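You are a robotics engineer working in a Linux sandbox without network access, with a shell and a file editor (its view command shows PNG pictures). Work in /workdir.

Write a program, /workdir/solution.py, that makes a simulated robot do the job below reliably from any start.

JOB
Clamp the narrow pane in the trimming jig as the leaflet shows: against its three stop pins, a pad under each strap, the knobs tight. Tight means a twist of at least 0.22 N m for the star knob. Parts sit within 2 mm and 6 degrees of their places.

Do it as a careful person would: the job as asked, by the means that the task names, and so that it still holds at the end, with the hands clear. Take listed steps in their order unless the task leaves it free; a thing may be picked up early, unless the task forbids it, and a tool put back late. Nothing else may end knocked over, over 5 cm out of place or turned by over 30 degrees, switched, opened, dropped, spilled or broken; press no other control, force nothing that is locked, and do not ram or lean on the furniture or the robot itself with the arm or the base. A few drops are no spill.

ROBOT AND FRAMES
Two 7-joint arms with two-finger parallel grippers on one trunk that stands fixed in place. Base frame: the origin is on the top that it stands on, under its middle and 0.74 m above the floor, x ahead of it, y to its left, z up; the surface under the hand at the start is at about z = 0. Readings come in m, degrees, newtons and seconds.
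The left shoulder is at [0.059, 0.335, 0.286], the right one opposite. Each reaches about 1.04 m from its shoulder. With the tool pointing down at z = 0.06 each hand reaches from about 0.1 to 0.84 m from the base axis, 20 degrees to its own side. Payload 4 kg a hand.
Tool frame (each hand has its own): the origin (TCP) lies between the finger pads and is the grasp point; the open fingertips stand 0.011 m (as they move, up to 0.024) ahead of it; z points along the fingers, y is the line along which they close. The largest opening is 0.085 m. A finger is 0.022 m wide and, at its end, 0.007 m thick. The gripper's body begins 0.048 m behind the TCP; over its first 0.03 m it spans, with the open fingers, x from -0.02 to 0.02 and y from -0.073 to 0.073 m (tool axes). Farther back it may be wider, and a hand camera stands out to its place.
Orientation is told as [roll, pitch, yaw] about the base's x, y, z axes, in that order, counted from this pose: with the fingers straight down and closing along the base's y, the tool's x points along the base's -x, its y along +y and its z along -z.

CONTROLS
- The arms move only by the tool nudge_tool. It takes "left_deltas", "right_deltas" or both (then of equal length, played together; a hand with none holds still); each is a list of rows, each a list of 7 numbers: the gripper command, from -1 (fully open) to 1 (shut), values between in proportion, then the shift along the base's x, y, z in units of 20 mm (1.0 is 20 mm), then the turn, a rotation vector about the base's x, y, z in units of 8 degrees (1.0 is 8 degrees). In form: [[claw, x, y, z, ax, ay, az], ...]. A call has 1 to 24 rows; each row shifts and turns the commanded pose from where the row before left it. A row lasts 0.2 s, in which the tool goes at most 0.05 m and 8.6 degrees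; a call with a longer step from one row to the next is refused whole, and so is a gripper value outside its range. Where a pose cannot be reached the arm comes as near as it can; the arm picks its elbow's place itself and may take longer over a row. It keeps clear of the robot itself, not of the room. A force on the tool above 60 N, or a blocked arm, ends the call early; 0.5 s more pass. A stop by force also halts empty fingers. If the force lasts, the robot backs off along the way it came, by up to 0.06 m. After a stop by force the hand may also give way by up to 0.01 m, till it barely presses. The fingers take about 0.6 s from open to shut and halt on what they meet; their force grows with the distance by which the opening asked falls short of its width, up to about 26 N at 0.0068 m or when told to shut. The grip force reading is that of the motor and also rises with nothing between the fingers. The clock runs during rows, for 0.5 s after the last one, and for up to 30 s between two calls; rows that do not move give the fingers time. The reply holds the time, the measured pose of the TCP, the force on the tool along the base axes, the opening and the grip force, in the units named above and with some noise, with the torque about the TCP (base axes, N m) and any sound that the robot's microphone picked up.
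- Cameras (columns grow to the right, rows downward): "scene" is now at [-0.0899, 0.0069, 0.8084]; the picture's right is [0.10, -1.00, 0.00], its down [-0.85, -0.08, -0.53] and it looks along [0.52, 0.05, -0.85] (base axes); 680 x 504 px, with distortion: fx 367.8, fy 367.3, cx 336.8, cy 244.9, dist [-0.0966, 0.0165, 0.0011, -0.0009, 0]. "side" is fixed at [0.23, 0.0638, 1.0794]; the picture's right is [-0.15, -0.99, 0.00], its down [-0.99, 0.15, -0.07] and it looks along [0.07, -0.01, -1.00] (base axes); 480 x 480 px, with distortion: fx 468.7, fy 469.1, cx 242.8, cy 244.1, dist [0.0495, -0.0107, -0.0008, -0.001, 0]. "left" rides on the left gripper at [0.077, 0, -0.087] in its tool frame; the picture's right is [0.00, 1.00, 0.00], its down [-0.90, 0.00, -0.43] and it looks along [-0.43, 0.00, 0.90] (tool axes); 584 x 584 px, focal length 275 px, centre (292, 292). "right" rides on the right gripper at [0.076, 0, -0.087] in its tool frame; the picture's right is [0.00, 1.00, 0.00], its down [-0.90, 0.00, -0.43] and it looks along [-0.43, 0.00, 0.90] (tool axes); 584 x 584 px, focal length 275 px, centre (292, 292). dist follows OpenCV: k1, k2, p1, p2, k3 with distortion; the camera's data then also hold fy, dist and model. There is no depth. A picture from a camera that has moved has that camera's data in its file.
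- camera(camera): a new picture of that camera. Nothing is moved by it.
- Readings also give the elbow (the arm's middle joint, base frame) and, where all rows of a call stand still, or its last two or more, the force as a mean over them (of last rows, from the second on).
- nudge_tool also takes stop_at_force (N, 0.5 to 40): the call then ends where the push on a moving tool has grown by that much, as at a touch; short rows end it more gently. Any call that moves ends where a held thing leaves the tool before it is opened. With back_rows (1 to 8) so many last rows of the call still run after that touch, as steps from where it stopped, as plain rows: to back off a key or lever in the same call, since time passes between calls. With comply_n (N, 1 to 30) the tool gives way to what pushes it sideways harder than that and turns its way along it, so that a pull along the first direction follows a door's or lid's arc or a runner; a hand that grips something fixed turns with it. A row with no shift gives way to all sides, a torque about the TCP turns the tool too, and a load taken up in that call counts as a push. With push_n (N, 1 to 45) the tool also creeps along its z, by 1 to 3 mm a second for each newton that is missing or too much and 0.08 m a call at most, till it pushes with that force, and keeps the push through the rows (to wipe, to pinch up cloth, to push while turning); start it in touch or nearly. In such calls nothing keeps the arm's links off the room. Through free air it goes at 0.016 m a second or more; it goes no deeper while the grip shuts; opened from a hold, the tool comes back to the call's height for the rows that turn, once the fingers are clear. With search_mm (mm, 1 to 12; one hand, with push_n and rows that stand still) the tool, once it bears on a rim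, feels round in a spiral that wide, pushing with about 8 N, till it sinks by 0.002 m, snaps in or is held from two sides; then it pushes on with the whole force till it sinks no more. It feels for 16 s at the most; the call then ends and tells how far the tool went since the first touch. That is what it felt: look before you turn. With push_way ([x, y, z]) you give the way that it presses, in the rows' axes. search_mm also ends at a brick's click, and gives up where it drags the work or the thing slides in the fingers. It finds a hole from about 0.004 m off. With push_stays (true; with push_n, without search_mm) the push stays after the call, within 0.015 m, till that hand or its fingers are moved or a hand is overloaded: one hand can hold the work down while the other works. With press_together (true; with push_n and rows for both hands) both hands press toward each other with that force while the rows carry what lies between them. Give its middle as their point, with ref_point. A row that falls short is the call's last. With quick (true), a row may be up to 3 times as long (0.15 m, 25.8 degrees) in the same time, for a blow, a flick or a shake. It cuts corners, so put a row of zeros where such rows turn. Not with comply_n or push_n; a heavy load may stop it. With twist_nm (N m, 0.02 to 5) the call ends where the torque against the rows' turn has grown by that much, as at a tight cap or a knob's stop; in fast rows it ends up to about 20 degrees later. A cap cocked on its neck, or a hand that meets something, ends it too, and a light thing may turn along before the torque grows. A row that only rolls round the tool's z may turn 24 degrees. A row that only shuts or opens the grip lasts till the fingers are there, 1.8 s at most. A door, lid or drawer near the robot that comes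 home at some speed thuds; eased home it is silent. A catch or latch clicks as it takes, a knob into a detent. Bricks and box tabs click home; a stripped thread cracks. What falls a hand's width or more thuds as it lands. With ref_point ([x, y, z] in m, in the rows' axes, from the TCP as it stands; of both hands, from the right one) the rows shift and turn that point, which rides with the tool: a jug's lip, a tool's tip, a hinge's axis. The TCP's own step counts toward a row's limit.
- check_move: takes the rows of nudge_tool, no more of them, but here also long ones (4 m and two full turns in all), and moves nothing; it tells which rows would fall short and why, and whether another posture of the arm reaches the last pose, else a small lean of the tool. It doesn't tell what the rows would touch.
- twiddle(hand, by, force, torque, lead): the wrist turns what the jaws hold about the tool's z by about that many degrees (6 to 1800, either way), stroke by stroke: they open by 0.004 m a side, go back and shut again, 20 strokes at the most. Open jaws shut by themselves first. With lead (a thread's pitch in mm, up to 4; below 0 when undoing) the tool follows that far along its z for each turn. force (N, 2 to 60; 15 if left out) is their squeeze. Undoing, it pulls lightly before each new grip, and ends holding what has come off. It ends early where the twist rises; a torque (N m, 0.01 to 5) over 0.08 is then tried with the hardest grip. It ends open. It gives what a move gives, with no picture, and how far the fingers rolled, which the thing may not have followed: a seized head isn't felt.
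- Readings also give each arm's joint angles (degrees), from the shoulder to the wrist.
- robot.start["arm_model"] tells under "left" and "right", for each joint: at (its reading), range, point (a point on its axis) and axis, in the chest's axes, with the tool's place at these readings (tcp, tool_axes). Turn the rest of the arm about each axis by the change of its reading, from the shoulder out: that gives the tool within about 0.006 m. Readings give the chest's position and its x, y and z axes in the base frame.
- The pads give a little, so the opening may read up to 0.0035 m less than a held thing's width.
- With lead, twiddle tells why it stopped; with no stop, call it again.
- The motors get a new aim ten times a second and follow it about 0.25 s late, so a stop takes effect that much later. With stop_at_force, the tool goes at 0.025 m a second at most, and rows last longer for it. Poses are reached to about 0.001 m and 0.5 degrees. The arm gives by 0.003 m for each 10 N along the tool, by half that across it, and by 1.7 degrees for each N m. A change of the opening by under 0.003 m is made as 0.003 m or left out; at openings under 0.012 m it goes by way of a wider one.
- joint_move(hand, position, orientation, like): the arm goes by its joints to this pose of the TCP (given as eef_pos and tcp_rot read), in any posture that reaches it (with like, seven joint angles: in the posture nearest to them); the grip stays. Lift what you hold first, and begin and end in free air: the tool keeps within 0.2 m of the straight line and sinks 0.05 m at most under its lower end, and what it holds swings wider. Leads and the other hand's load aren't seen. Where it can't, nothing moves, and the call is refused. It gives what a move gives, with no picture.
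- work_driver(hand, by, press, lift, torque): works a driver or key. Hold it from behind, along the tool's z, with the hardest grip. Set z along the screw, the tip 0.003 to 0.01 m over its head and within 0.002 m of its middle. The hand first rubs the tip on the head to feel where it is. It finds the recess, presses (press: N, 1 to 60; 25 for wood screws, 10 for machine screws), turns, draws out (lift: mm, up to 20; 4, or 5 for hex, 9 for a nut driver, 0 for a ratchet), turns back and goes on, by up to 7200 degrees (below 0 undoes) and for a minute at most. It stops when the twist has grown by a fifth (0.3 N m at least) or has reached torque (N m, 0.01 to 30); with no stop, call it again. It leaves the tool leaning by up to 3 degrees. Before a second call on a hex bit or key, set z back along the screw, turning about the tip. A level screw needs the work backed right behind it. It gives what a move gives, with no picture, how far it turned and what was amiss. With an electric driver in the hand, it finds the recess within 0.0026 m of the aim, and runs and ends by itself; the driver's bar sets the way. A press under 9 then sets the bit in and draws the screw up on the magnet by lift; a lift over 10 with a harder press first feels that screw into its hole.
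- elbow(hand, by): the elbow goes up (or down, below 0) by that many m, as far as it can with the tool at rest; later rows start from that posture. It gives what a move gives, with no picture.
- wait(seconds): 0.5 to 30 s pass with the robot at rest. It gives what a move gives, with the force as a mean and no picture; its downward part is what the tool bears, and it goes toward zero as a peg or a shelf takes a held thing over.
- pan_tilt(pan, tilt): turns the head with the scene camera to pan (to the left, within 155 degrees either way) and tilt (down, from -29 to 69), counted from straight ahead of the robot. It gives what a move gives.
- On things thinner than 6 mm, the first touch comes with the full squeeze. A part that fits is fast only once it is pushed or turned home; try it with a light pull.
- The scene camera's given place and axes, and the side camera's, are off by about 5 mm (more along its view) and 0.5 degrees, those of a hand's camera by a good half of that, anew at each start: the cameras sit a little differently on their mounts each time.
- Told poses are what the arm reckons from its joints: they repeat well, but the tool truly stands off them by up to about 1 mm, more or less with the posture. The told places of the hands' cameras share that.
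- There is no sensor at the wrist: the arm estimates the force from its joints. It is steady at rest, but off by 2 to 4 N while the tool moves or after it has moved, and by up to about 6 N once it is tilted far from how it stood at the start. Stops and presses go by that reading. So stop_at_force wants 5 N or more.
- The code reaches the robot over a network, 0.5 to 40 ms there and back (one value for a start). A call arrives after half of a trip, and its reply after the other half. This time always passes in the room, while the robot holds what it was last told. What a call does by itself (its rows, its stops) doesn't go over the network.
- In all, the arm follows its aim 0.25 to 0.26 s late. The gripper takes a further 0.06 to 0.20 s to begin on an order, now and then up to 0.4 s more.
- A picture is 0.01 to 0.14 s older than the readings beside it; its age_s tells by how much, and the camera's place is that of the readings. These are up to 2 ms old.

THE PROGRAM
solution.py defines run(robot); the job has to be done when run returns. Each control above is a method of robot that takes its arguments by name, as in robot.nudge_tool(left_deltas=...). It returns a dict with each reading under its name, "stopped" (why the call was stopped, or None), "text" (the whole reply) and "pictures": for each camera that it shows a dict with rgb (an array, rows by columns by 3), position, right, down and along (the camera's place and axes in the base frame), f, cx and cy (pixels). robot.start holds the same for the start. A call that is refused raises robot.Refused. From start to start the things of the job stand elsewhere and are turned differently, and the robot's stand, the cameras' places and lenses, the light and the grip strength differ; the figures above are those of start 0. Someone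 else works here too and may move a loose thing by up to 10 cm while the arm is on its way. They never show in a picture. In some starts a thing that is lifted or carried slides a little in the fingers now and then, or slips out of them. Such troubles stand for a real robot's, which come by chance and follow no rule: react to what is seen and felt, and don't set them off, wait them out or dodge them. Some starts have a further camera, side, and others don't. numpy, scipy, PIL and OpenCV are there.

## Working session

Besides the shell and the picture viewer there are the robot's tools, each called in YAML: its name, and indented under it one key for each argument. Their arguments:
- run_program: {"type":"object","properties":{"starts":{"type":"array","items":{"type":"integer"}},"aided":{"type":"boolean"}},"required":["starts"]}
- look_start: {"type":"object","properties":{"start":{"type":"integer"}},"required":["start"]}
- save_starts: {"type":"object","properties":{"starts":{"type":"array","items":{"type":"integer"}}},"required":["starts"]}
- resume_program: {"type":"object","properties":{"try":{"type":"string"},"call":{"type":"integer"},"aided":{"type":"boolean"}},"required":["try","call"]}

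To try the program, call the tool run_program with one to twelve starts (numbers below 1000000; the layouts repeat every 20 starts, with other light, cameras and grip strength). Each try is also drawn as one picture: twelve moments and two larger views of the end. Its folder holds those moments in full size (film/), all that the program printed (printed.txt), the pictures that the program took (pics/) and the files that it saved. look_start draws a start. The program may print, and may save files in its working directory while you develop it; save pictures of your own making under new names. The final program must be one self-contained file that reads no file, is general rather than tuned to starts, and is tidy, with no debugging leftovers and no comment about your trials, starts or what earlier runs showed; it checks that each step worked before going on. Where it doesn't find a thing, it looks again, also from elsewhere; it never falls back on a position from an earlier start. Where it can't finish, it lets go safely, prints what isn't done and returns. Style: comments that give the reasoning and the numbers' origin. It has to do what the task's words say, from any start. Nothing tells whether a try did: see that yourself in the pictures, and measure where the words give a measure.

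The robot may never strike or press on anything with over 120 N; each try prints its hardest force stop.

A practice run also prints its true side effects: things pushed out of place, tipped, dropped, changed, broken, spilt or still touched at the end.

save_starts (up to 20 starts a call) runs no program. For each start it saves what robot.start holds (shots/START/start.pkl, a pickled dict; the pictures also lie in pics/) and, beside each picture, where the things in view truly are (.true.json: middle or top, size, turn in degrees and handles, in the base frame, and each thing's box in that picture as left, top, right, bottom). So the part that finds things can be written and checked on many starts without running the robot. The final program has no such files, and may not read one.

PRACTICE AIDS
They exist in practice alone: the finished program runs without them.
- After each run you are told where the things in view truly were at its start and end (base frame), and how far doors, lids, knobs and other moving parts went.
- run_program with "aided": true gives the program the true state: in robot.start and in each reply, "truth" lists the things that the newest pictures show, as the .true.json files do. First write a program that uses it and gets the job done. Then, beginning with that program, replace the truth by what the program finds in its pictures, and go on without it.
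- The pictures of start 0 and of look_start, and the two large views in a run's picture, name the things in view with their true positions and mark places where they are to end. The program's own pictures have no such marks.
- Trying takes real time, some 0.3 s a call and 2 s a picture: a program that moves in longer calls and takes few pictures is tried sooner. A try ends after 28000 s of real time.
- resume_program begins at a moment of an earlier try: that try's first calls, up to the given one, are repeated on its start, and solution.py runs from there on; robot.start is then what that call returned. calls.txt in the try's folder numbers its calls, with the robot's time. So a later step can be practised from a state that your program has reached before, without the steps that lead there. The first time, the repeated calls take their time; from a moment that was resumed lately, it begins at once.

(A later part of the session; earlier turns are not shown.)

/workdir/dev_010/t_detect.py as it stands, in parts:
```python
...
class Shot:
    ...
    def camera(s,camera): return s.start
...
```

```bash
cd /workdir && cp solution.py /tmp/solution_013.py && cat > solution.py <<'E'
import numpy as np
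def run(robot):
    out=[]
    def P(*a): out.append(' '.join(map(str,a)))
    OPEN=1-2*51/85
    def rows(claw,deg,still=0,per=8,**kw):
        n=max(1,int(np.ceil(abs(deg)/per)))
        R=[[claw,0,0,0,0,0,deg/n/8]]*n+[[claw,0,0,0,0,0,0]]*still
        for i in range(0,len(R),24): r=robot.nudge_tool(right_deltas=R[i:i+24],**kw)
        return r
    def knob():
        r=robot.camera(camera='right')
        ks=[t for t in r['truth'] if t['name']=='star knob' and abs(t['centre'][1]-0.045)<0.01]
        return ks[0]['yaw'] if ks else None
    def show(tag,r,k=None):
        P(tag,'yaw',r['right_tcp_rot'][2],'j7',r['right_joint angles'][6],'tz',r['right_torque'][2],'F',r['right_wrist_force'],'open',r['right_opening'],'grip',r['right_grip_force'],'knob',k,r['stopped'])
    try:
        r=robot.twiddle(hand='right',by=395,lead=1.25,torque=0.4); show('twiddle',r,knob())
        for rep in range(3):
            r=rows(OPEN,60-r['right_joint angles'][6]+(0,20,40)[rep]); show('back',r,knob())
            for i in range(3): r=rows(OPEN,-3,2); show('free',r)
            r=rows(1,0); r=rows(1,0,2); show('shut',r,knob())
            for i in range((32,20,20)[rep]):
                r=rows(1,-3,2); show('turn',r,knob())
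            r=robot.wait(seconds=3); show('wait',r)
            r=rows(OPEN,0); r=rows(OPEN,0,2); show('opened',r,knob())
            for i in range(2): r=rows(OPEN,-3,2); show('free',r)
        # undo, to see the twist at which it gives
        for i in range(3): r=rows(OPEN,3,2); show('free+',r)
        r=rows(1,0); r=rows(1,0,2); show('shut',r,knob())
        for i in range(25):
            r=rows(1,2,2); show('undo',r,knob())
        r=rows(OPEN,0)
    finally:
        open('exp.txt','w').write('\n'.join(out)+'\n')
E
```

```text
(no output)
```

resume_program:
  try: "013_start27"
  call: 330
  aided: true

```text
start 27: the program ran to its end; ended at 888 s after 245 calls; force stops 0; side effects: none; picture: runs/014_start27/film.png
truly, at the start (base frame, m): stop pin middle [0.344, 0.385, 0.017], turned 165.0 degrees; stop pin middle [0.361, 0.298, 0.017], turned -101.0 degrees; stop pin middle [0.489, 0.114, 0.023], turned -92.0 degrees; narrow framed pane middle [0.174, 0.254, 0.005], turned -69.0 degrees; plywood pad middle [0.144, -0.029, 0.006], turned 171.0 degrees; short clamp strap middle [0.397, -0.205, 0.006], turned -45.0 degrees; plywood pad middle [0.288, -0.234, 0.006], turned -7.0 degrees; short clamp strap middle [0.418, -0.323, 0.006], turned 61.0 degrees; star knob middle [0.186, -0.392, 0.011], turned -139.0 degrees; star knob middle [0.459, -0.44, 0.011], turned 1.0 degrees; pin block middle [0.491, 0.164, 0.01], turned -92.0 degrees; leaflet middle [0.636, 0.017, 0.133], turned -92.0 degrees
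truly, at the end (base frame, m): stop pin middle [0.355, 0.084, 0.023], turned 136.0 degrees; stop pin middle [0.318, 0.05, 0.023], turned 48.0 degrees; stop pin middle [0.318, -0.05, 0.023], turned -121.0 degrees; narrow framed pane middle [0.355, 0.0, 0.025], turned -90.0 degrees; plywood pad middle [0.355, -0.044, 0.034], turned -90.0 degrees; short clamp strap middle [0.393, 0.045, 0.046], turned -90.0 degrees; plywood pad middle [0.355, 0.044, 0.034], turned -90.0 degrees; short clamp strap middle [0.392, -0.045, 0.046], turned -90.0 degrees; star knob middle [0.186, -0.392, 0.011], turned -139.0 degrees; star knob middle [0.399, 0.045, 0.063], turned 35.0 degrees; pin block middle [0.49, 0.164, 0.01], turned -92.0 degrees; leaflet middle [0.636, 0.017, 0.133], turned -92.0 degrees
```

```bash
cd /workdir && cat runs/014_start27/exp.txt | cut -c1-150
```

```text
twiddle yaw 99.7 j7 -107.6 tz -0.02 F [0.5, 0.3, 0.4] open 0.0511 grip 0.0 knob 98.0 None
back yaw -92.5 j7 27.1 tz -0.09 F [-0.3, 0.0, 0.7] open 0.0511 grip 0.0 knob 98.0 None
free yaw -95.8 j7 24.5 tz -0.08 F [1.2, 0.1, -0.1] open 0.0511 grip 0.1 knob None None
free yaw -98.7 j7 22.2 tz -0.16 F [1.3, -0.2, 0.6] open 0.0511 grip 0.1 knob None None
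free yaw -101.5 j7 19.9 tz -0.14 F [0.8, 0.2, 0.6] open 0.0511 grip 0.1 knob None None
shut yaw -101.5 j7 19.9 tz -0.16 F [1.5, 0.4, 1.1] open 0.0344 grip 19.9 knob 97.0 None
turn yaw -104.8 j7 17.3 tz -0.19 F [0.5, -0.3, 1.0] open 0.0344 grip 19.9 knob 94.0 None
turn yaw -107.5 j7 15.1 tz -0.09 F [-0.3, -0.5, 1.4] open 0.0344 grip 20.0 knob 92.0 None
turn yaw -110.6 j7 12.6 tz -0.07 F [-0.6, -0.2, 2.2] open 0.0344 grip 19.4 knob 89.0 None
turn yaw -113.8 j7 10.0 tz 0.01 F [0.1, 0.2, 2.2] open 0.0344 grip 19.8 knob 85.0 None
turn yaw -116.7 j7 7.7 tz -0.09 F [0.4, -0.3, 1.8] open 0.0344 grip 20.1 knob 82.0 None
turn yaw -119.4 j7 5.5 tz 0.06 F [1.3, -0.3, 1.5] open 0.0344 grip 20.3 knob 80.0 None
turn yaw -122.6 j7 2.9 tz 0.06 F [0.3, 0.3, 1.3] open 0.0344 grip 19.9 knob 77.0 None
turn yaw -125.7 j7 0.5 tz 0.06 F [0.8, 0.7, 1.5] open 0.0344 grip 19.9 knob 74.0 None
turn yaw -128.8 j7 -2.1 tz 0.0 F [0.5, 0.5, 0.8] open 0.0344 grip 20.0 knob 70.0 None
turn yaw -131.6 j7 -4.3 tz -0.07 F [0.7, -0.1, 0.9] open 0.0344 grip 19.9 knob 68.0 None
turn yaw -134.5 j7 -6.7 tz 0.11 F [0.9, -0.1, 0.5] open 0.0344 grip 19.6 knob 65.0 None
turn yaw -137.7 j7 -9.2 tz 0.09 F [0.3, -0.9, 1.5] open 0.0344 grip 20.2 knob 62.0 None
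turn yaw -140.4 j7 -11.4 tz 0.03 F [0.7, -1.0, 1.1] open 0.0344 grip 19.6 knob 59.0 None
turn yaw -143.6 j7 -14.0 tz 0.11 F [-0.8, 0.3, 1.6] open 0.0344 grip 20.3 knob 56.0 None
turn yaw -146.6 j7 -16.4 tz 0.0 F [-0.1, -0.2, 2.0] open 0.0344 grip 20.5 knob 53.0 None
turn yaw -149.5 j7 -18.7 tz 0.1 F [-0.7, -0.3, 1.9] open 0.0344 grip 19.9 knob 50.0 None
turn yaw -152.3 j7 -21.0 tz 0.14 F [-0.4, -0.8, 2.4] open 0.0344 grip 19.8 knob 47.0 None
turn yaw -155.6 j7 -23.6 tz -0.01 F [0.0, -0.8, 1.3] open 0.034 grip 20.4 knob 44.0 None
turn yaw -158.5 j7 -25.9 tz 0.03 F [0.0, -1.5, 2.0] open 0.034 grip 19.7 knob 43.0 None
turn yaw -161.5 j7 -28.3 tz 0.13 F [1.0, 0.0, 1.0] open 0.034 grip 19.7 knob 42.0 None
turn yaw -164.4 j7 -30.5 tz 0.16 F [0.7, -1.8, 2.1] open 0.034 grip 20.3 knob 40.0 None
turn yaw -167.1 j7 -32.7 tz 0.14 F [0.5, -1.0, 0.6] open 0.0344 grip 20.6 knob 39.0 None
turn yaw -170.4 j7 -35.4 tz 0.2 F [1.5, -0.3, 1.6] open 0.0344 grip 19.7 knob 37.0 None
turn yaw -173.4 j7 -37.8 tz 0.24 F [0.7, -1.3, 1.0] open 0.0344 grip 19.3 knob 36.0 None
turn yaw -176.1 j7 -40.0 tz 0.13 F [1.7, -1.1, 0.9] open 0.0344 grip 20.1 knob 36.0 None
turn yaw -179.1 j7 -42.4 tz 0.14 F [0.4, -1.4, 2.8] open 0.034 grip 19.7 knob 36.0 None
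turn yaw 177.9 j7 -44.8 tz 0.14 F [1.5, -0.3, 2.2] open 0.034 grip 20.0 knob 36.0 None
turn yaw 174.8 j7 -47.3 tz 0.19 F [0.3, -0.4, 2.2] open 0.0344 grip 19.3 knob 35.0 None
turn yaw 171.8 j7 -49.8 tz 0.16 F [0.5, -0.7, 3.0] open 0.0344 grip 20.2 knob 35.0 None
turn yaw 168.7 j7 -52.2 tz 0.03 F [0.9, -0.8, 2.6] open 0.0344 grip 19.8 knob 35.0 None
turn yaw 165.6 j7 -54.8 tz 0.09 F [0.4, -0.3, 2.1] open 0.0344 grip 19.1 knob 34.0 None
turn yaw 162.9 j7 -56.8 tz 0.13 F [0.3, -0.5, 2.5] open 0.034 grip 19.7 knob 34.0 None
wait yaw 162.6 j7 -56.9 tz -0.03 F [-0.4, -0.7, 3.4] open 0.034 grip 20.2 knob None None
opened yaw 162.6 j7 -57.3 tz 0.01 F [0.0, -0.5, 1.6] open 0.0511 grip 0.1 knob 34.0 None
free yaw 159.3 j7 -59.9 tz -0.06 F [-0.1, -0.5, 0.9] open 0.0511 grip 0.2 knob None None
free yaw 156.3 j7 -62.4 tz -0.03 F [0.1, -0.4, 1.2] open 0.0511 grip 0.0 knob None None
back yaw -61.1 j7 52.6 tz -0.02 F [0.9, -0.8, 0.4] open 0.0511 grip 0.0 knob 34.0 None
free yaw -64.1 j7 50.1 tz -0.05 F [0.7, -1.5, 0.3] open 0.0511 grip 0.0 knob None None
free yaw -67.2 j7 47.7 tz 0.06 F [-0.3, -0.9, 0.9] open 0.0511 grip 0.0 knob None None
free yaw -70.2 j7 45.3 tz -0.1 F [0.2, -0.6, 0.2] open 0.0511 grip 0.0 knob None None
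shut yaw -70.2 j7 45.3 tz -0.03 F [-0.5, -0.8, 0.6] open 0.0344 grip 19.8 knob 34.0 None
turn yaw -73.0 j7 43.0 tz 0.09 F [-0.2, -2.3, 1.2] open 0.0344 grip 19.2 knob 34.0 None
turn yaw -76.0 j7 40.5 tz 0.05 F [0.7, -1.0, 0.8] open 0.034 grip 19.8 knob 34.0 None
turn yaw -79.1 j7 38.0 tz 0.24 F [0.5, -0.5, -0.1] open 0.034 grip 19.8 knob 34.0 None
turn yaw -81.8 j7 35.8 tz 0.25 F [-0.3, -0.6, 0.1] open 0.0344 grip 18.9 knob 33.0 None
turn yaw -85.0 j7 33.3 tz 0.24 F [-0.1, -0.2, 0.4] open 0.0344 grip 19.0 knob 33.0 None
turn yaw -88.0 j7 30.9 tz -0.02 F [0.6, 0.5, 0.5] open 0.0344 grip 19.4 knob 33.0 None
turn yaw -90.8 j7 28.6 tz -0.02 F [1.6, 1.0, 0.4] open 0.0344 grip 18.8 knob 33.0 None
turn yaw -93.7 j7 26.3 tz 0.19 F [-0.2, 0.7, 0.3] open 0.034 grip 19.3 knob 32.0 None
turn yaw -96.7 j7 23.9 tz 0.21 F [0.7, 1.1, 1.0] open 0.034 grip 19.7 knob 32.0 None
turn yaw -99.9 j7 21.2 tz 0.28 F [0.9, 0.2, 0.5] open 0.0344 grip 19.5 knob 32.0 None
turn yaw -103.0 j7 18.8 tz 0.11 F [0.0, -0.8, 0.6] open 0.0344 grip 19.9 knob 32.0 None
turn yaw -105.9 j7 16.5 tz 0.12 F [0.4, -0.9, 0.8] open 0.0344 grip 19.7 knob 32.0 None
turn yaw -109.0 j7 13.9 tz 0.17 F [0.9, -0.7, 0.6] open 0.034 grip 19.4 knob 31.0 None
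turn yaw -111.7 j7 11.8 tz 0.33 F [-0.1, 0.0, 0.2] open 0.034 grip 19.3 knob 31.0 None
turn yaw -114.7 j7 9.2 tz 0.15 F [-0.7, -1.2, 0.8] open 0.0344 grip 19.2 knob 31.0 None
turn yaw -118.1 j7 6.5 tz 0.28 F [0.7, 0.6, 0.9] open 0.0344 grip 18.7 knob 31.0 None
turn yaw -120.9 j7 4.3 tz 0.11 F [0.7, -0.8, 1.6] open 0.0344 grip 18.9 knob 31.0 None
turn yaw -123.8 j7 1.9 tz 0.27 F [0.8, -0.8, 0.3] open 0.0344 grip 19.4 knob 30.0 None
turn yaw -126.8 j7 -0.5 tz 0.11 F [0.5, -0.6, 1.2] open 0.034 grip 19.5 knob 30.0 None
turn yaw -129.8 j7 -2.9 tz 0.01 F [1.3, -0.5, 1.3] open 0.034 grip 20.1 knob 30.0 None
wait yaw -130.0 j7 -3.1 tz -0.03 F [0.5, -0.6, 1.6] open 0.034 grip 19.9 knob None None
opened yaw -130.5 j7 -3.5 tz -0.14 F [0.6, -1.0, 1.1] open 0.0511 grip 0.1 knob 30.0 None
free yaw -133.4 j7 -5.8 tz -0.2 F [0.0, -0.9, 1.3] open 0.0511 grip 0.0 knob None None
free yaw -136.2 j7 -8.1 tz -0.16 F [-0.4, -0.8, 1.6] open 0.0517 grip 0.1 knob None None
back yaw -28.2 j7 79.3 tz -0.07 F [-0.3, -0.9, 1.4] open 0.0517 grip 0.0 knob 30.0 None
free yaw -31.3 j7 76.7 tz -0.08 F [0.0, -1.0, 1.6] open 0.0517 grip 0.2 knob None None
free yaw -34.0 j7 74.5 tz -0.02 F [0.1, -0.3, 1.5] open 0.0517 grip 0.0 knob None None
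free yaw -37.2 j7 71.9 tz -0.01 F [0.5, 0.3, 1.0] open 0.0517 grip 0.1 knob None None
shut yaw -37.2 j7 71.9 tz -0.05 F [0.4, 0.3, 1.3] open 0.034 grip 19.8 knob 30.0 None
turn yaw -40.0 j7 69.6 tz 0.17 F [-0.5, -0.6, 2.4] open 0.034 grip 20.7 knob 30.0 None
turn yaw -42.8 j7 67.3 tz 0.09 F [0.5, 0.3, 0.8] open 0.0344 grip 19.7 knob 29.0 None
turn yaw -45.9 j7 64.8 tz 0.14 F [1.0, -0.2, 0.8] open 0.0344 grip 19.7 knob 29.0 None
turn yaw -48.9 j7 62.2 tz -0.07 F [2.8, 0.8, 1.3] open 0.0344 grip 20.3 knob 29.0 None
turn yaw -51.9 j7 59.6 tz 0.14 F [2.2, 2.2, 0.3] open 0.034 grip 20.0 knob 29.0 None
turn yaw -54.9 j7 57.4 tz 0.14 F [1.4, 2.2, 0.6] open 0.034 grip 19.9 knob 29.0 None
turn yaw -57.7 j7 55.0 tz 0.07 F [1.4, -0.5, 1.0] open 0.0344 grip 20.1 knob 29.0 None
turn yaw -60.6 j7 52.7 tz 0.15 F [0.6, -0.7, 1.7] open 0.0344 grip 19.8 knob 29.0 None
turn yaw -63.6 j7 50.2 tz 0.12 F [0.0, -0.3, 1.5] open 0.0344 grip 19.4 knob 28.0 None
turn yaw -66.9 j7 47.6 tz 0.27 F [-0.6, -1.2, 1.2] open 0.034 grip 19.4 knob 28.0 None
turn yaw -69.9 j7 45.2 tz 0.16 F [-0.6, -1.8, 1.5] open 0.034 grip 19.5 knob 28.0 None
turn yaw -72.5 j7 43.0 tz 0.27 F [-0.9, 0.0, 2.6] open 0.0344 grip 20.3 knob 28.0 None
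turn yaw -75.8 j7 40.2 tz 0.16 F [-0.9, -1.1, 1.6] open 0.0344 grip 19.6 knob 28.0 None
turn yaw -78.9 j7 37.7 tz 0.18 F [-0.2, -3.6, 2.5] open 0.0344 grip 19.7 knob 27.0 None
turn yaw -81.8 j7 35.4 tz 0.0 F [0.6, -0.5, 0.8] open 0.0344 grip 19.6 knob 27.0 None
turn yaw -84.7 j7 33.1 tz 0.21 F [0.0, -0.7, 0.9] open 0.034 grip 20.2 knob 27.0 None
turn yaw -88.0 j7 30.4 tz 0.14 F [-0.6, -0.1, 0.9] open 0.0344 grip 20.0 knob 27.0 None
turn yaw -91.1 j7 27.9 tz 0.15 F [-0.3, -1.0, 1.5] open 0.0344 grip 20.0 knob 27.0 None
turn yaw -93.8 j7 25.6 tz 0.19 F [0.2, -0.5, 0.6] open 0.0344 grip 20.2 knob 27.0 None
turn yaw -97.2 j7 22.9 tz -0.17 F [0.7, -0.4, 0.9] open 0.0344 grip 19.8 knob 26.0 None
wait yaw -97.3 j7 22.8 tz -0.03 F [0.7, -1.3, 0.9] open 0.0344 grip 20.3 knob None None
opened yaw -97.3 j7 23.0 tz -0.14 F [0.9, -0.4, 0.6] open 0.0511 grip 0.1 knob 27.0 None
free yaw -100.2 j7 20.8 tz -0.07 F [0.4, -1.2, 0.7] open 0.0511 grip 0.0 knob None None
free yaw -103.0 j7 18.5 tz -0.08 F [0.2, -0.4, 1.3] open 0.0511 grip 0.2 knob None None
free+ yaw -100.2 j7 20.7 tz -0.05 F [0.0, -0.5, 1.3] open 0.0511 grip 0.1 knob None None
free+ yaw -97.1 j7 23.1 tz 0.1 F [0.0, -0.3, 1.9] open 0.0511 grip 0.1 knob None None
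free+ yaw -94.4 j7 25.3 tz 0.11 F [0.5, -0.6, 1.4] open 0.0511 grip 0.0 knob None None
shut yaw -94.4 j7 25.2 tz 0.01 F [0.0, -0.3, 1.1] open 0.0344 grip 19.6 knob 27.0 None
undo yaw -92.6 j7 26.6 tz -0.15 F [0.7, 0.1, 1.2] open 0.0344 grip 20.0 knob 27.0 None
undo yaw -90.7 j7 28.1 tz -0.15 F [0.7, 0.1, 1.2] open 0.0344 grip 19.3 knob 28.0 None
undo yaw -88.6 j7 29.7 tz -0.19 F [-0.1, -1.3, 2.4] open 0.0344 grip 20.1 knob 28.0 None
undo yaw -86.4 j7 31.6 tz -0.16 F [-0.5, 0.2, 1.5] open 0.0344 grip 19.8 knob 28.0 None
undo yaw -84.7 j7 33.0 tz -0.13 F [-1.0, -0.3, 2.6] open 0.034 grip 19.8 knob 28.0 None
undo yaw -82.5 j7 34.7 tz -0.22 F [-0.7, 0.7, 0.9] open 0.034 grip 20.2 knob 29.0 None
undo yaw -80.4 j7 36.6 tz -0.24 F [-0.4, 0.0, 1.0] open 0.0344 grip 19.4 knob 29.0 None
undo yaw -78.6 j7 38.0 tz -0.17 F [-0.2, -0.3, 1.2] open 0.0344 grip 20.5 knob 30.0 None
undo yaw -76.9 j7 39.3 tz -0.24 F [-0.3, 0.4, 1.0] open 0.0344 grip 19.6 knob 30.0 None
undo yaw -74.6 j7 41.1 tz -0.1 F [-0.4, -0.8, 2.1] open 0.0344 grip 19.4 knob 30.0 None
undo yaw -72.4 j7 43.0 tz -0.05 F [-0.2, 1.3, 0.2] open 0.0344 grip 20.1 knob 30.0 None
undo yaw -70.4 j7 44.6 tz -0.11 F [0.0, 2.4, 0.3] open 0.0344 grip 20.2 knob 31.0 None
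undo yaw -68.7 j7 46.0 tz -0.01 F [-0.4, -1.1, 0.8] open 0.034 grip 19.1 knob 31.0 None
undo yaw -66.5 j7 47.7 tz -0.04 F [-0.7, 0.5, 0.3] open 0.034 grip 19.7 knob 31.0 None
undo yaw -64.7 j7 49.1 tz -0.14 F [-0.5, -0.2, -0.1] open 0.034 grip 19.2 knob 31.0 None
undo yaw -62.6 j7 51.0 tz -0.22 F [0.3, 0.4, 0.3] open 0.0344 grip 19.7 knob 31.0 None
undo yaw -60.6 j7 52.6 tz -0.25 F [-0.3, -0.2, 0.7] open 0.0344 grip 20.5 knob 32.0 None
undo yaw -58.6 j7 54.2 tz -0.25 F [0.3, 1.1, 0.3] open 0.0344 grip 19.9 knob 32.0 None
undo yaw -56.5 j7 55.9 tz -0.33 F [0.6, 0.1, 0.7] open 0.0344 grip 19.6 knob 33.0 None
undo yaw -54.7 j7 57.3 tz -0.29 F [-0.4, -0.2, 1.8] open 0.0344 grip 19.6 knob 33.0 None
undo yaw -52.7 j7 58.9 tz -0.28 F [-0.2, 0.5, 0.8] open 0.0344 grip 19.5 knob 33.0 None
undo yaw -50.6 j7 60.6 tz -0.27 F [-0.7, -0.6, 0.8] open 0.034 grip 20.0 knob 33.0 None
undo yaw -48.6 j7 62.2 tz -0.23 F [-0.7, -0.4, 1.6] open 0.034 grip 19.9 knob 34.0 None
undo yaw -46.6 j7 63.8 tz -0.22 F [1.6, -1.4, 1.5] open 0.034 grip 19.4 knob 34.0 None
undo yaw -44.6 j7 65.4 tz -0.29 F [2.9, -0.3, 0.6] open 0.0344 grip 20.1 knob 35.0 None
```

```bash
cd /workdir; ls; cat build.sh; wc -l dev/p*.py; cat dev/p8_job.py
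```

```text
all.txt
build.sh
dev
dev_010
pics
runs
shots
show.py
solution.py
start0
cd /workdir
if [ "$1" = final ]; then cat dev/p[1-8]_*.py | grep -v '# dev$' > solution.py
elif [ "$1" = stress ]; then cat dev/p[1-9]_*.py dev/stress.py > solution.py
else cat dev/p[1-9]_*.py > solution.py; fi
python3 -c "import ast;ast.parse(open('solution.py').read())"
   216 dev/p1_geom.py
   276 dev/p2_models.py
   446 dev/p3_view.py
    74 dev/p4_arm.py
   132 dev/p5_hand.py
   373 dev/p6_world.py
   210 dev/p7_plan.py
   448 dev/p8_job.py
    35 dev/p9_dev.py
  2210 total


# ----------------------------------------------------------------------------
# The job.
# ----------------------------------------------------------------------------
TIGHT = 0.22  # N m, as the job asks
TWIST = 0.4   # N m: room for the wrist's error of about 0.1; the fingers slip on a knob near there


class Job:
    def __init__(self, robot):
        self.robot, self.bench = robot, Bench(robot)
        self.ways = Ways(self.bench)
        self.upset = False  # whether a step broke off, so that a hand may be anywhere
        self.taken = None   # the kind of the part that a hand went for last, till it is put down

    # ---- Finding things ----
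    def get_ready(self):
        bench = self.bench
        for hand in bench.hands:
            hand.rise(hand.berth[2] - 15)
        for hand in sorted(bench.hands, key=lambda hand: norm(hand.tool[:3, 3] - hand.berth)):
            self.ways.park(hand)
        bench.jig = None
        for pan in (0, -20, 20):
            view = bench.overview(pan)
            bench.jig = find_jig(view)
            if bench.jig is not None:
                break
        else:
            raise Trouble("the jig isn't to be seen")
        bench.leaflet = find_leaflet(view)
        bench.clutter = find_clutter(view, bench.standing())
        for hand in bench.hands[::-1]:
            if hand.mount is None:
                seen = bench.jig
                self.calibrate(hand)
                view.frame = flat(*(bench.jig - seen)[:2, 3]) @ view.frame
        bench.leaflet = find_leaflet(view)
        bench.notice(view)

    def calibrate(self, hand):
        """A hand's camera sits some 3 mm and 0.3 degrees off its told place.  Seen with the wrist
        at four turns, the jig stays put only under the camera's true place."""
        bench, traces, tools = self.bench, [], []
        rolls = np.array([135, 45, -45, -135]) * np.sign(hand.roll or 1)
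        self.ways.go(*self.ways.overhead([hand], apply(bench.jig, (0, 0, 135)), roll=rolls[0]))
        for roll in rolls:
            hand.glide(hand.aim @ flat(0, 0, 0, roll - hand.roll))
            view = bench.look(hand)
            moves = plane_moves(bench.jig, (20, 1.5), (20, 1.5), (2, 0.7))
            guesses = (best_move(view, JIG, raised(bench.jig, dz), moves)[0] for dz in (-5, 0, 5))
            T, quality = max((fit([view], JIG, T, (5, 5, 5, 1, 1, 1), reaches=(5, 3, 2, 1.2, 1)) for T in guesses),
                             key=lambda found: found[1])
            print("      cal view", T[:3, 3].round(1), round(quality, 2), hand.joints)  # dev
            if quality > 0.5:
                traces.append(Trace(view, JIG, T).match(1))
                tools.append(hand.tool)
                bench.jig = flat(*T[:2, 3], PLATE, heading(T[:, 0]))
        if len(traces) < 3:
            raise Trouble(f"the {hand.side} camera didn't see the jig well enough")

        def poses(x):
            return inv(tools[0]) @ traces[0].view.frame @ pose(x[:3], x[3:6]), bench.jig @ flat(x[6], x[7], 0, x[8])

        def misfit(x):
            mount, jig = poses(x)
            return np.concatenate([trace.misfit(inv(tool @ mount) @ jig) for tool, trace in zip(tools, traces)])

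        x, weight = np.zeros(9), np.concatenate([trace.weight * trace.trust for trace in traces])
        for scale in (20, 3, 0.5, 0.5):
            x = robust_step(misfit, weight, x, (4, 4, 4, 0.5, 0.5, 0.5, 9, 9, 3), scale)
        print("   cal", hand.side, np.r_[poses(x)[0][:3, 3], turn_of(poses(x)[0])].round(3), np.median(np.abs(misfit(x))).round(2), np.r_[poses(x)[1][:3, 3], heading(poses(x)[1][:, 0])].round(3))  # dev
        if np.median(np.abs(misfit(x))) > 0.6:
            raise Trouble(f"the {hand.side} camera's views of the jig don't agree")
        hand.mount, bench.jig = poses(x)

    def look_round(self, hand, wanted):
        """Open the hand, which frees its camera's view, and take in what lies under it."""
        if hand.asked < OPEN:
            hand.grip(OPEN)
        else:
            hand.glide(hand.aim)
        view = self.bench.look(hand)
        self.bench.notice(view, wanted)
        return view

    def search(self, kind):
        """Look for a missing part: over the jig, from the head, then from the hands all over the bench."""
        bench, missing = self.bench, self.bench.missing(kind)
        x, y = bench.jig[:2, 3]
        places = [(x, y + dy, 250) for dy in (250, -250, 500, -500)] + [(180, y + dy, 250) for dy in (150, -150)]
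        round_jig = [(x + dx, y + dy, 150) for dx in (-50, 70) for dy in (-100, 100)]
        for where in [(x, y, 200), 0, 30, -30, *places, *round_jig]:
            if np.ndim(where):
                try:
                    hand, T, joints = self.ways.overhead(bench.hands, where)
                except Trouble:
                    continue
                self.ways.go(hand, T, joints)
                self.look_round(hand, kind)
            else:
                for hand in bench.hands:
                    self.ways.park(hand)
                bench.notice(bench.overview(where))
            if bench.missing(kind) < missing:
                return
        raise Trouble(f"a {kind.name} is nowhere to be seen")

    def inspect(self, seats):
        """Measure parts in the jig from several sides, till each has been seen to sit right.
        One that never does counts as loose again, or as lost if it wasn't found at all."""
        bench, doubtful, found = self.bench, set(seats), {}
        middle = np.mean([seat.pose[:2, 3] for seat in seats], 0)
        for yaws in ((0, 30, -30), (180, 150, 210), (90, 60, 120), (270, 240, 300)):
            hand, T, joints = self.ways.overhead(bench.hands, apply(bench.jig, (*middle, 125)), yaws)
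            self.ways.go(hand, T, joints)
            hand.grip(OPEN)
            view = bench.look(hand)
            for seat, there in bench.judge(view).items():
                found[seat] = there or found.get(seat, False)
                if seat.good:
                    doubtful.discard(seat)
            if not doubtful:
                return
        for seat in doubtful & set(found):
            seat.misplaced = True
            if not found[seat]:
                bench.remove(seat.thing)
        bench.notice(view)

    # ---- Handling ----
    def fetch(self, things, seat):
        """Take one of some things to a seat (with none, out of the way), or a step nearer to that."""
        thing, stance, view = self.approach(things, seat)
        self.taken = thing.kind
        if stance.drag is None:
            self.pick(thing, stance, view)
            self.put(stance.hand, seat)
        else:
            self.drag(thing, stance)
        self.taken = None

    def approach(self, things, seat):
        """Bring a hand over one of some things, and plan anew from what it sees there, till the plan stands."""
        bench, hand, view = self.bench, None, None
        for _ in range(6):
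            thing, stance = self.choose(things, seat)
            if stance.hand is hand and is_over(hand, stance.tool):
                return thing, stance, view
            hand = stance.hand
            print("   pick", thing.kind.name, thing.rest.name, thing.middle.round(), hand.side, "lean %.0f cost %.1f spare %d" % (lean_of(stance.tool), stance.cost, stance.spare), stance.drag)  # dev
            self.ways.go(hand, backed(stance.tool, HOVER), stance.joints)
            view = self.look_round(hand, thing.kind)
            if thing not in bench.seated():
                things = sorted(bench.loose(thing.kind), key=lambda other: norm(other.middle - thing.middle))
        raise Trouble(f"the {thing.kind.name} doesn't stay where it was seen")

    def drag(self, thing, stance):
        """The rubber of the fingertips holds better on a part than the part does on the bench."""
        hand = stance.hand
        hand.grip(0)
        hand.glide(raised(stance.tool, 6), stop_at_force=10)
        hand.move(raised(stance.tool, -2), step=4, stop_at_force=TOUCH)
        print("      pressed", (hand.tool - stance.tool)[:3, 3].round(1), hand.reading("wrist_force"))  # dev
        hand.shift(stance.drag, step=3, push_n=7, push_way=[0, 0, -1], stop_at_force=20)
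        print("      dragged", (hand.tool - stance.tool)[:3, 3].round(1), hand.reading("wrist_force"))  # dev
        self.bench.remove(thing)
        hand.rise(110)
        self.look_round(hand, thing.kind)

    def pick(self, thing, stance, high):
        """Take up a thing that the hand has just seen in the view high."""
        bench, hand, kind, grasp = self.bench, stance.hand, thing.kind, inv(stance.tool) @ thing.T
        hand.grip(stance.width + stance.spare)
        hand.glide(backed(stance.tool, 25), stop_at_force=10)
        # A second picture from just above it gives its height too, and shows that it is still there.
        views, others = [high, bench.look(hand)], bench.standing(thing)
        T = thing.T  # dev
        thing.refit(views, others, 0.5)
        if thing.quality < 0.5 and thing not in bench.seated():
            thing.askew = True
            thing.refit(views, others)
        print("      two views", (thing.T - T)[:3, 3].round(2), round(thing.quality, 2), thing.T[:3, 3].round(1), round(heading(thing.T[:, 0]), 1), "ASKEW %.0f" % angle_between(thing.T[:3, 2], EZ) if thing.askew else "")  # dev
        if thing.quality < 0.5:
            bench.remove(thing)
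            raise Trouble(f"the {kind.name} isn't where it seemed to be")
        truer = right_way_up(thing, views, others) if kind is STRAP else thing
        if truer is not thing:
            bench.remove(thing)
            bench.things.append(truer)
            raise Trouble("the strap lies the other way up than it seemed")
        target = thing.T @ inv(grasp)
        if thing.askew:
            target = min((tool for tool, _, _ in grips_on(thing)), default=target,
                         key=lambda tool: norm((tool - target)[:3, 3]) + norm(turn_of(tool @ inv(target))))
            hand.glide(backed(target, 25), stop_at_force=10)
        hand.glide(target, stop_at_force=TOUCH + 2)
        hand.settle(target, (0, 0, tip_reach(stance.width)), 0.6)
        hand.grip(0)
        hand.glide(hand.aim)
        print("      gripped", hand.opening, hand.reading("wrist_force"))  # dev
        bench.remove(thing)
        if abs(hand.opening - stance.width) > 4:
            raise Trouble(f"the {hand.side} hand missed the {kind.name}")
        hand.load, hand.grasp, hand.width = thing, inv(hand.tool) @ thing.T, hand.opening
        hand.rise(OVER_JIG if bench.on_jig(thing.middle, 30) else CARRY + 4)
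        self.check_load(hand)

    def choose(self, things, seat):
        """The first of some things that a hand can get at, and how."""
        if not things:
            raise Trouble("the part is no longer where it was")
        for plan, thing in itertools.product((Planner.pick, Planner.drag), things):
            stance = plan(Planner(self.ways, thing, seat))
            if stance:
                return thing, stance
        raise Trouble(f"no hand can get at the {things[0].kind.name}")

    def check_load(self, hand):
        """See how the load sits in the fingers.  Returns the picture, and whether it has slid.
        One picture hardly tells a shift along its line of sight, so the load is taken to have
        stayed, or else to have sunk straight down, unless another pose fits plainly better."""
        shape = hand.load.kind.shape

        def measure(view, grasp, across=0, down=0, turn=0):
            tips = flat(*apply(hand.tool, (0, 0, tip_reach(hand.width) - 5)), heading(hand.tool[:, 1]) - 90)
            moves = plane_moves(tips @ pose(turn=(90, 0, 0)), (across, 0.8), (down, 0.8), (turn, 2))
            T, _ = best_move(view, shape, hand.tool @ grasp, moves, blur=1.0)
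            T, quality = fit([view], shape, T, (across / 4, 0.5, 1.5, 0, turn / 4, 0.5), tips, reaches=(2, 1.2, 1))
            print("      load", across, down, turn, (inv(tips) @ T @ inv(hand.tool @ hand.grasp) @ tips)[:3, 3].round(2), turn_of(inv(tips) @ T @ inv(hand.tool @ hand.grasp) @ tips).round(1), round(quality, 2))  # dev
            return quality, inv(hand.tool) @ T

        view = self.bench.look(hand)
        options = [measure(view, hand.grasp, *leeway) for leeway in ((0, 0, 0), (0, 15, 0), (10, 15, 24))]
        qualities, grasps = np.array([quality for quality, _ in options]), [grasp for _, grasp in options]
        doubts = np.array([0, 0.08, 0.16])
        if (qualities - doubts).argmax():
            # What lies behind the load may feign its edges, but not from two places.
            hand.glide(raised(hand.aim, 15))
            view = self.bench.look(hand)
            qualities = (qualities + [measure(view, grasp)[0] for grasp in grasps]) / 2
        best = (qualities - doubts).argmax()
        if best: print("      SLID", best)  # dev
        if qualities[best] < 0.4:
            raise Trouble(f"the {hand.load.kind.name} isn't seen well in the hand")
        hand.grasp = grasps[best]
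        return view, best > 0

    def put(self, hand, seat):
        """Put the load into a seat if there is one and the grip suits it, else onto the bench."""
        bench, thing = self.bench, hand.load
        for _ in range(3):
            stance, seated = Planner(self.ways, thing, seat).put(hand)
            print("   put", thing.kind.name, "in " + seat.name if seated else "on the bench", stance.tool[:3, 3].round(), "lean %.0f cost %.1f spare %d" % (lean_of(stance.tool), stance.cost, stance.spare))  # dev
            goal = stance.tool @ hand.grasp
            self.ways.go(hand, raised(stance.tool, OVER_JIG - goal[2, 3] if seated else CARRY + 4), stance.joints)
            hand.glide(hand.aim)
            if not seated or not self.check_load(hand)[1]:
                break
        if seated:
            goal = raised(goal, -seat.drop)
            self.insert(hand, seat, inv(bench.jig) @ goal)
        else:
            # It may have slid down in the fingers; the touch ends the way in any case.
            hand.glide(raised(stance.tool, 15), stop_at_force=10)
            hand.move(raised(stance.tool, -1), step=4, stop_at_force=TOUCH)
        hand.load = None
        hand.grip(hand.width + min(stance.spare, 8))
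        if abs(hand.aim[2, 1]) > 0.2:  # the part leans on the lower finger, which is drawn out from under it
            hand.glide(backed(hand.aim, 30))
        hand.rise(110)
        if seated:
            hand.grip(OPEN)
            seat.thing, seat.misplaced = Thing(thing.kind, thing.kind.rests[0], goal, 1.0, 0.0), False
            seat.puts += 1
            bench.judge(bench.look(hand))
        else:
            self.look_round(hand, thing.kind)

    def insert(self, hand, seat, goal):
        """Lower the load to a pose (jig's frame), all but the last bit, which it drops."""
        bench = self.bench
        # The pane comes down clear of the pins and is then slid against them.
        aside = np.array([2.5, -2.5, 0]) * (seat.kind is PANE)
        goal = pose(aside) @ goal
        hand.glide(raised(bench.jig @ goal @ inv(hand.grasp), seat.entry + 8), stop_at_force=10)
        jig = bench.refit_jig(self.check_load(hand)[0])
        target = jig @ goal @ inv(hand.grasp)
        hand.glide(raised(target, seat.entry + 2.5), stop_at_force=TOUCH + 2)
        hand.settle(raised(target, seat.entry + 2.5), hand.grasp[:3, 3])

        def lower():
            stopped = hand.shift((0, 0, target[2, 3] + seat.drop - hand.tool[2, 3]), step=4, stop_at_force=TOUCH + 1)
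            print("      lowered", (apply(hand.tool, hand.grasp[:3, 3]) - apply(target, hand.grasp[:3, 3])).round(2), hand.reading("wrist_force"), stopped)  # dev
            return hand.tool[2, 3] - target[2, 3]

        height = lower()
        if seat.kind in (PIN, STRAP, KNOB) and height > seat.entry - 2.5:
            # It stands on the rim of its hole, or on the end of its stud.
            hand.move(hand.aim, still=2, push_n=10, search_mm=3, push_way=[0, 0, -1])
            print("      searched", (apply(hand.tool, hand.grasp[:3, 3]) - apply(target, hand.grasp[:3, 3])).round(2), hand.reading("wrist_force"))  # dev
            height = hand.tool[2, 3] - target[2, 3]
            if height > seat.drop + 2:
                height = lower()
        # Half way in is enough for a pin or a knob: it slides on when the fingers let it go.
        if height > (seat.entry * 0.55 if seat.kind in (PIN, KNOB) else 4):
            raise Trouble(f"the {seat.name} stands {height:.0f} mm too high")
        if seat.kind is PAD:
            # Nothing guides a pad, so it is set right once more where it is let go.
            hand.settle(raised(target, max(height, seat.drop)), hand.grasp[:3, 3], 0.3)
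            print("      settled", (apply(hand.tool, hand.grasp[:3, 3]) - apply(target, hand.grasp[:3, 3])).round(2), hand.reading("wrist_force"))  # dev
        if seat.kind is PANE:
            # 0.7 mm more than the way aside: the pins stand 0.3 mm off, and the arm gives.
            hand.shift(jig[:3, :3] @ aside * -1.28 + 0.6 * EZ * (height > seat.drop + 0.7), step=1, stop_at_force=10)
            hand.shift((0, 0, -1.2))
            print("      against", (apply(hand.tool, hand.grasp[:3, 3]) - apply(target, hand.grasp[:3, 3])).round(2), hand.reading("wrist_force"))  # dev

    def gauge(self, hand, seat):
        """How high a knob stands on its stud, and the jig as this hand sees it."""
        bench = self.bench
        view = bench.look(hand)
        jig = bench.refit_jig(view)
        T = jig @ seat.pose
        moves = np.array([T @ flat(0, 0, z - THREAD, turn) @ inv(T)
                          for z in np.arange(STRAP_TOP - 2, STUD_TOP, 0.5) for turn in range(0, 60, 4)])
        T, quality = fit([view], KNOB.shape, best_move(view, KNOB.shape, T, moves, blur=1.0)[0], (0.05, 0.05, 3, 0, 0, 10), reaches=(2, 1.2, 1))
        print("      gauge", (inv(jig @ seat.pose) @ T)[:2, 3].round(2), round(T[2, 3] - jig[2, 3], 2), round(quality, 2))  # dev
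        if quality < 0.45:
            seat.good = False
            raise Trouble(f"the {seat.name} isn't seen on its stud")
        seat.thing.T = bench.jig @ inv(jig) @ T
        return T[2, 3] - jig[2, 3], jig

    def tighten(self, seat):
        """Run a knob down its stud till the twist holds it, and see that it then bears on the strap."""
        bench, grip, twists = self.bench, KNOB.grips[0], []
        above = grip.point[2] - grip.bite + tip_reach(grip.width)
        # The wrist's strokes run 144 degrees from here, about the middle of its range.
        hand, hover, joints = self.ways.overhead(bench.hands, apply(bench.jig @ seat.pose, (0, 0, above + 30)), roll=-72)
        for _ in range(12):
            # The hand follows less far than the knob sinks, so it is set anew every few turns.
            self.ways.go(hand, hover, joints)
            hand.grip(grip.width + 16)
            height, jig = self.gauge(hand, seat)
            # The first stop may come 10 degrees early, so a second one is waited for.  A weak
            # grip slips sooner, and is given more strokes.
            if sum(twist >= 0.3 for twist in twists) >= 2 or sum(twist >= TIGHT for twist in twists) >= 4:
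                break
            T = pose(apply(jig, (*seat.pose[:2, 3], height + above)) - hover[:3, 3]) @ hover
            hand.glide(T, stop_at_force=10)
            hand.settle(T, (0, 0, 0), 0.5)
            reply = hand.call("twiddle", hand=hand.side, by=864 if height > STRAP_TOP + 0.8 else 288, lead=PITCH, torque=TWIST)
            print("      twiddle", {k: v for k, v in reply.items() if not k.startswith(("left", "right", "chest", "head", "text", "pictures", "truth"))}, hand.joints, (hand.tool - T)[:3, 3].round(1))  # dev
            slipped = re.search(r"([\d.]+) N m", reply["stopped"] or "")
            twists.append(float(slipped[1]) if slipped else TWIST * ("torque asked" in (reply["stopped"] or "")))
            hand.aim, hand.asked = hand.tool, hand.opening
            hand.shift((0, 0, hover[2, 3] - hand.aim[2, 3]))
        else:
            raise Trouble(f"the {seat.name} doesn't come tight")
        if height > STRAP_TOP + 2:
            raise Trouble(f"the {seat.name} jams {height - STRAP_TOP:.0f} mm over its strap")
        seat.tight = True
        hand.rise(130)

    # ---- The steps ----
    def advance(self, seat):
        """Do the next thing that a seat needs."""
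        bench, obstacles = self.bench, self.bench.in_the_way(seat)
        if seat.thing and not (seat.good or seat.misplaced):
            self.inspect([seat])
        elif obstacles:
            wanted = len(obstacles) == 1 and obstacles[0].kind is seat.kind and not seat.thing
            self.fetch(obstacles[:1], seat if wanted else None)
        elif seat.good:
            self.tighten(seat)
        elif seat.thing:
            self.fetch([seat.thing], seat)
        else:
            if not bench.loose(seat.kind):
                self.search(seat.kind)
            self.fetch(bench.loose(seat.kind), seat)

    def recover(self):
        """After a step broke off: get clear, put down what is still held, and look at what happened.
        A part that fell is found first, since it may lie in the way of the next step."""
        bench = self.bench
        for hand in bench.hands:
            if hand.load or not hand.is_parked:
                hand.call("wait", seconds=1.0)
                hand.aim = hand.tool
                if not hand.load and hand.asked < hand.opening - 1:
                    hand.grip(hand.opening + 8)
                hand.rise(OVER_JIG if hand.load else 130)
                if hand.load:
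                    self.put(hand, None)
                else:
                    bench.judge(self.look_round(hand, self.taken))
        kind, self.taken = self.taken, None
        if kind and bench.missing(kind) > 0:
            self.search(kind)

    def work(self):
        bench, ready, troubles = self.bench, False, 0
        # Twelve steps do the job when all goes well.
        for _ in range(80):
            seat = bench.next_seat()
            print("== %s t=%.0f" % (seat and seat.name, bench.readings["t"]))  # dev
            try:
                if not ready:
                    self.get_ready()
                    ready, self.upset = True, False
                elif self.upset:
                    self.recover()
                    self.upset = False
                elif seat:
                    self.advance(seat)
                else:
                    self.inspect(bench.seats)
                    if not bench.next_seat():
                        return
            except (Trouble, self.robot.Refused) as trouble:
                print(f"Trouble: {trouble}.")
                self.upset, troubles = True, troubles + 1
                if troubles > 20:
                    return

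    def finish(self):
        """Leave the hands empty and clear, and tell how the job stands."""
        for hand in self.bench.hands:
            try:
                if hand.load:
                    hand.aim = hand.tool
                    hand.move(raised(hand.aim, -hand.aim[2, 3]), stop_at_force=TOUCH)
                    hand.load = None
                    hand.grip(hand.opening + 8)
                hand.rise(130)
                self.ways.park(hand)
            except (Trouble, self.robot.Refused) as trouble:
                print(f"Trouble: {trouble}.")
        left = [seat.name + (" (not tight)" if seat.good else "") for seat in self.bench.seats if not (seat.good and seat.tight)]
        print("Not done: " + ", ".join(left) + "." if left else "The pane is clamped.")


def run(robot):
    job = Job(robot)
    job.work()
    job.finish()
```

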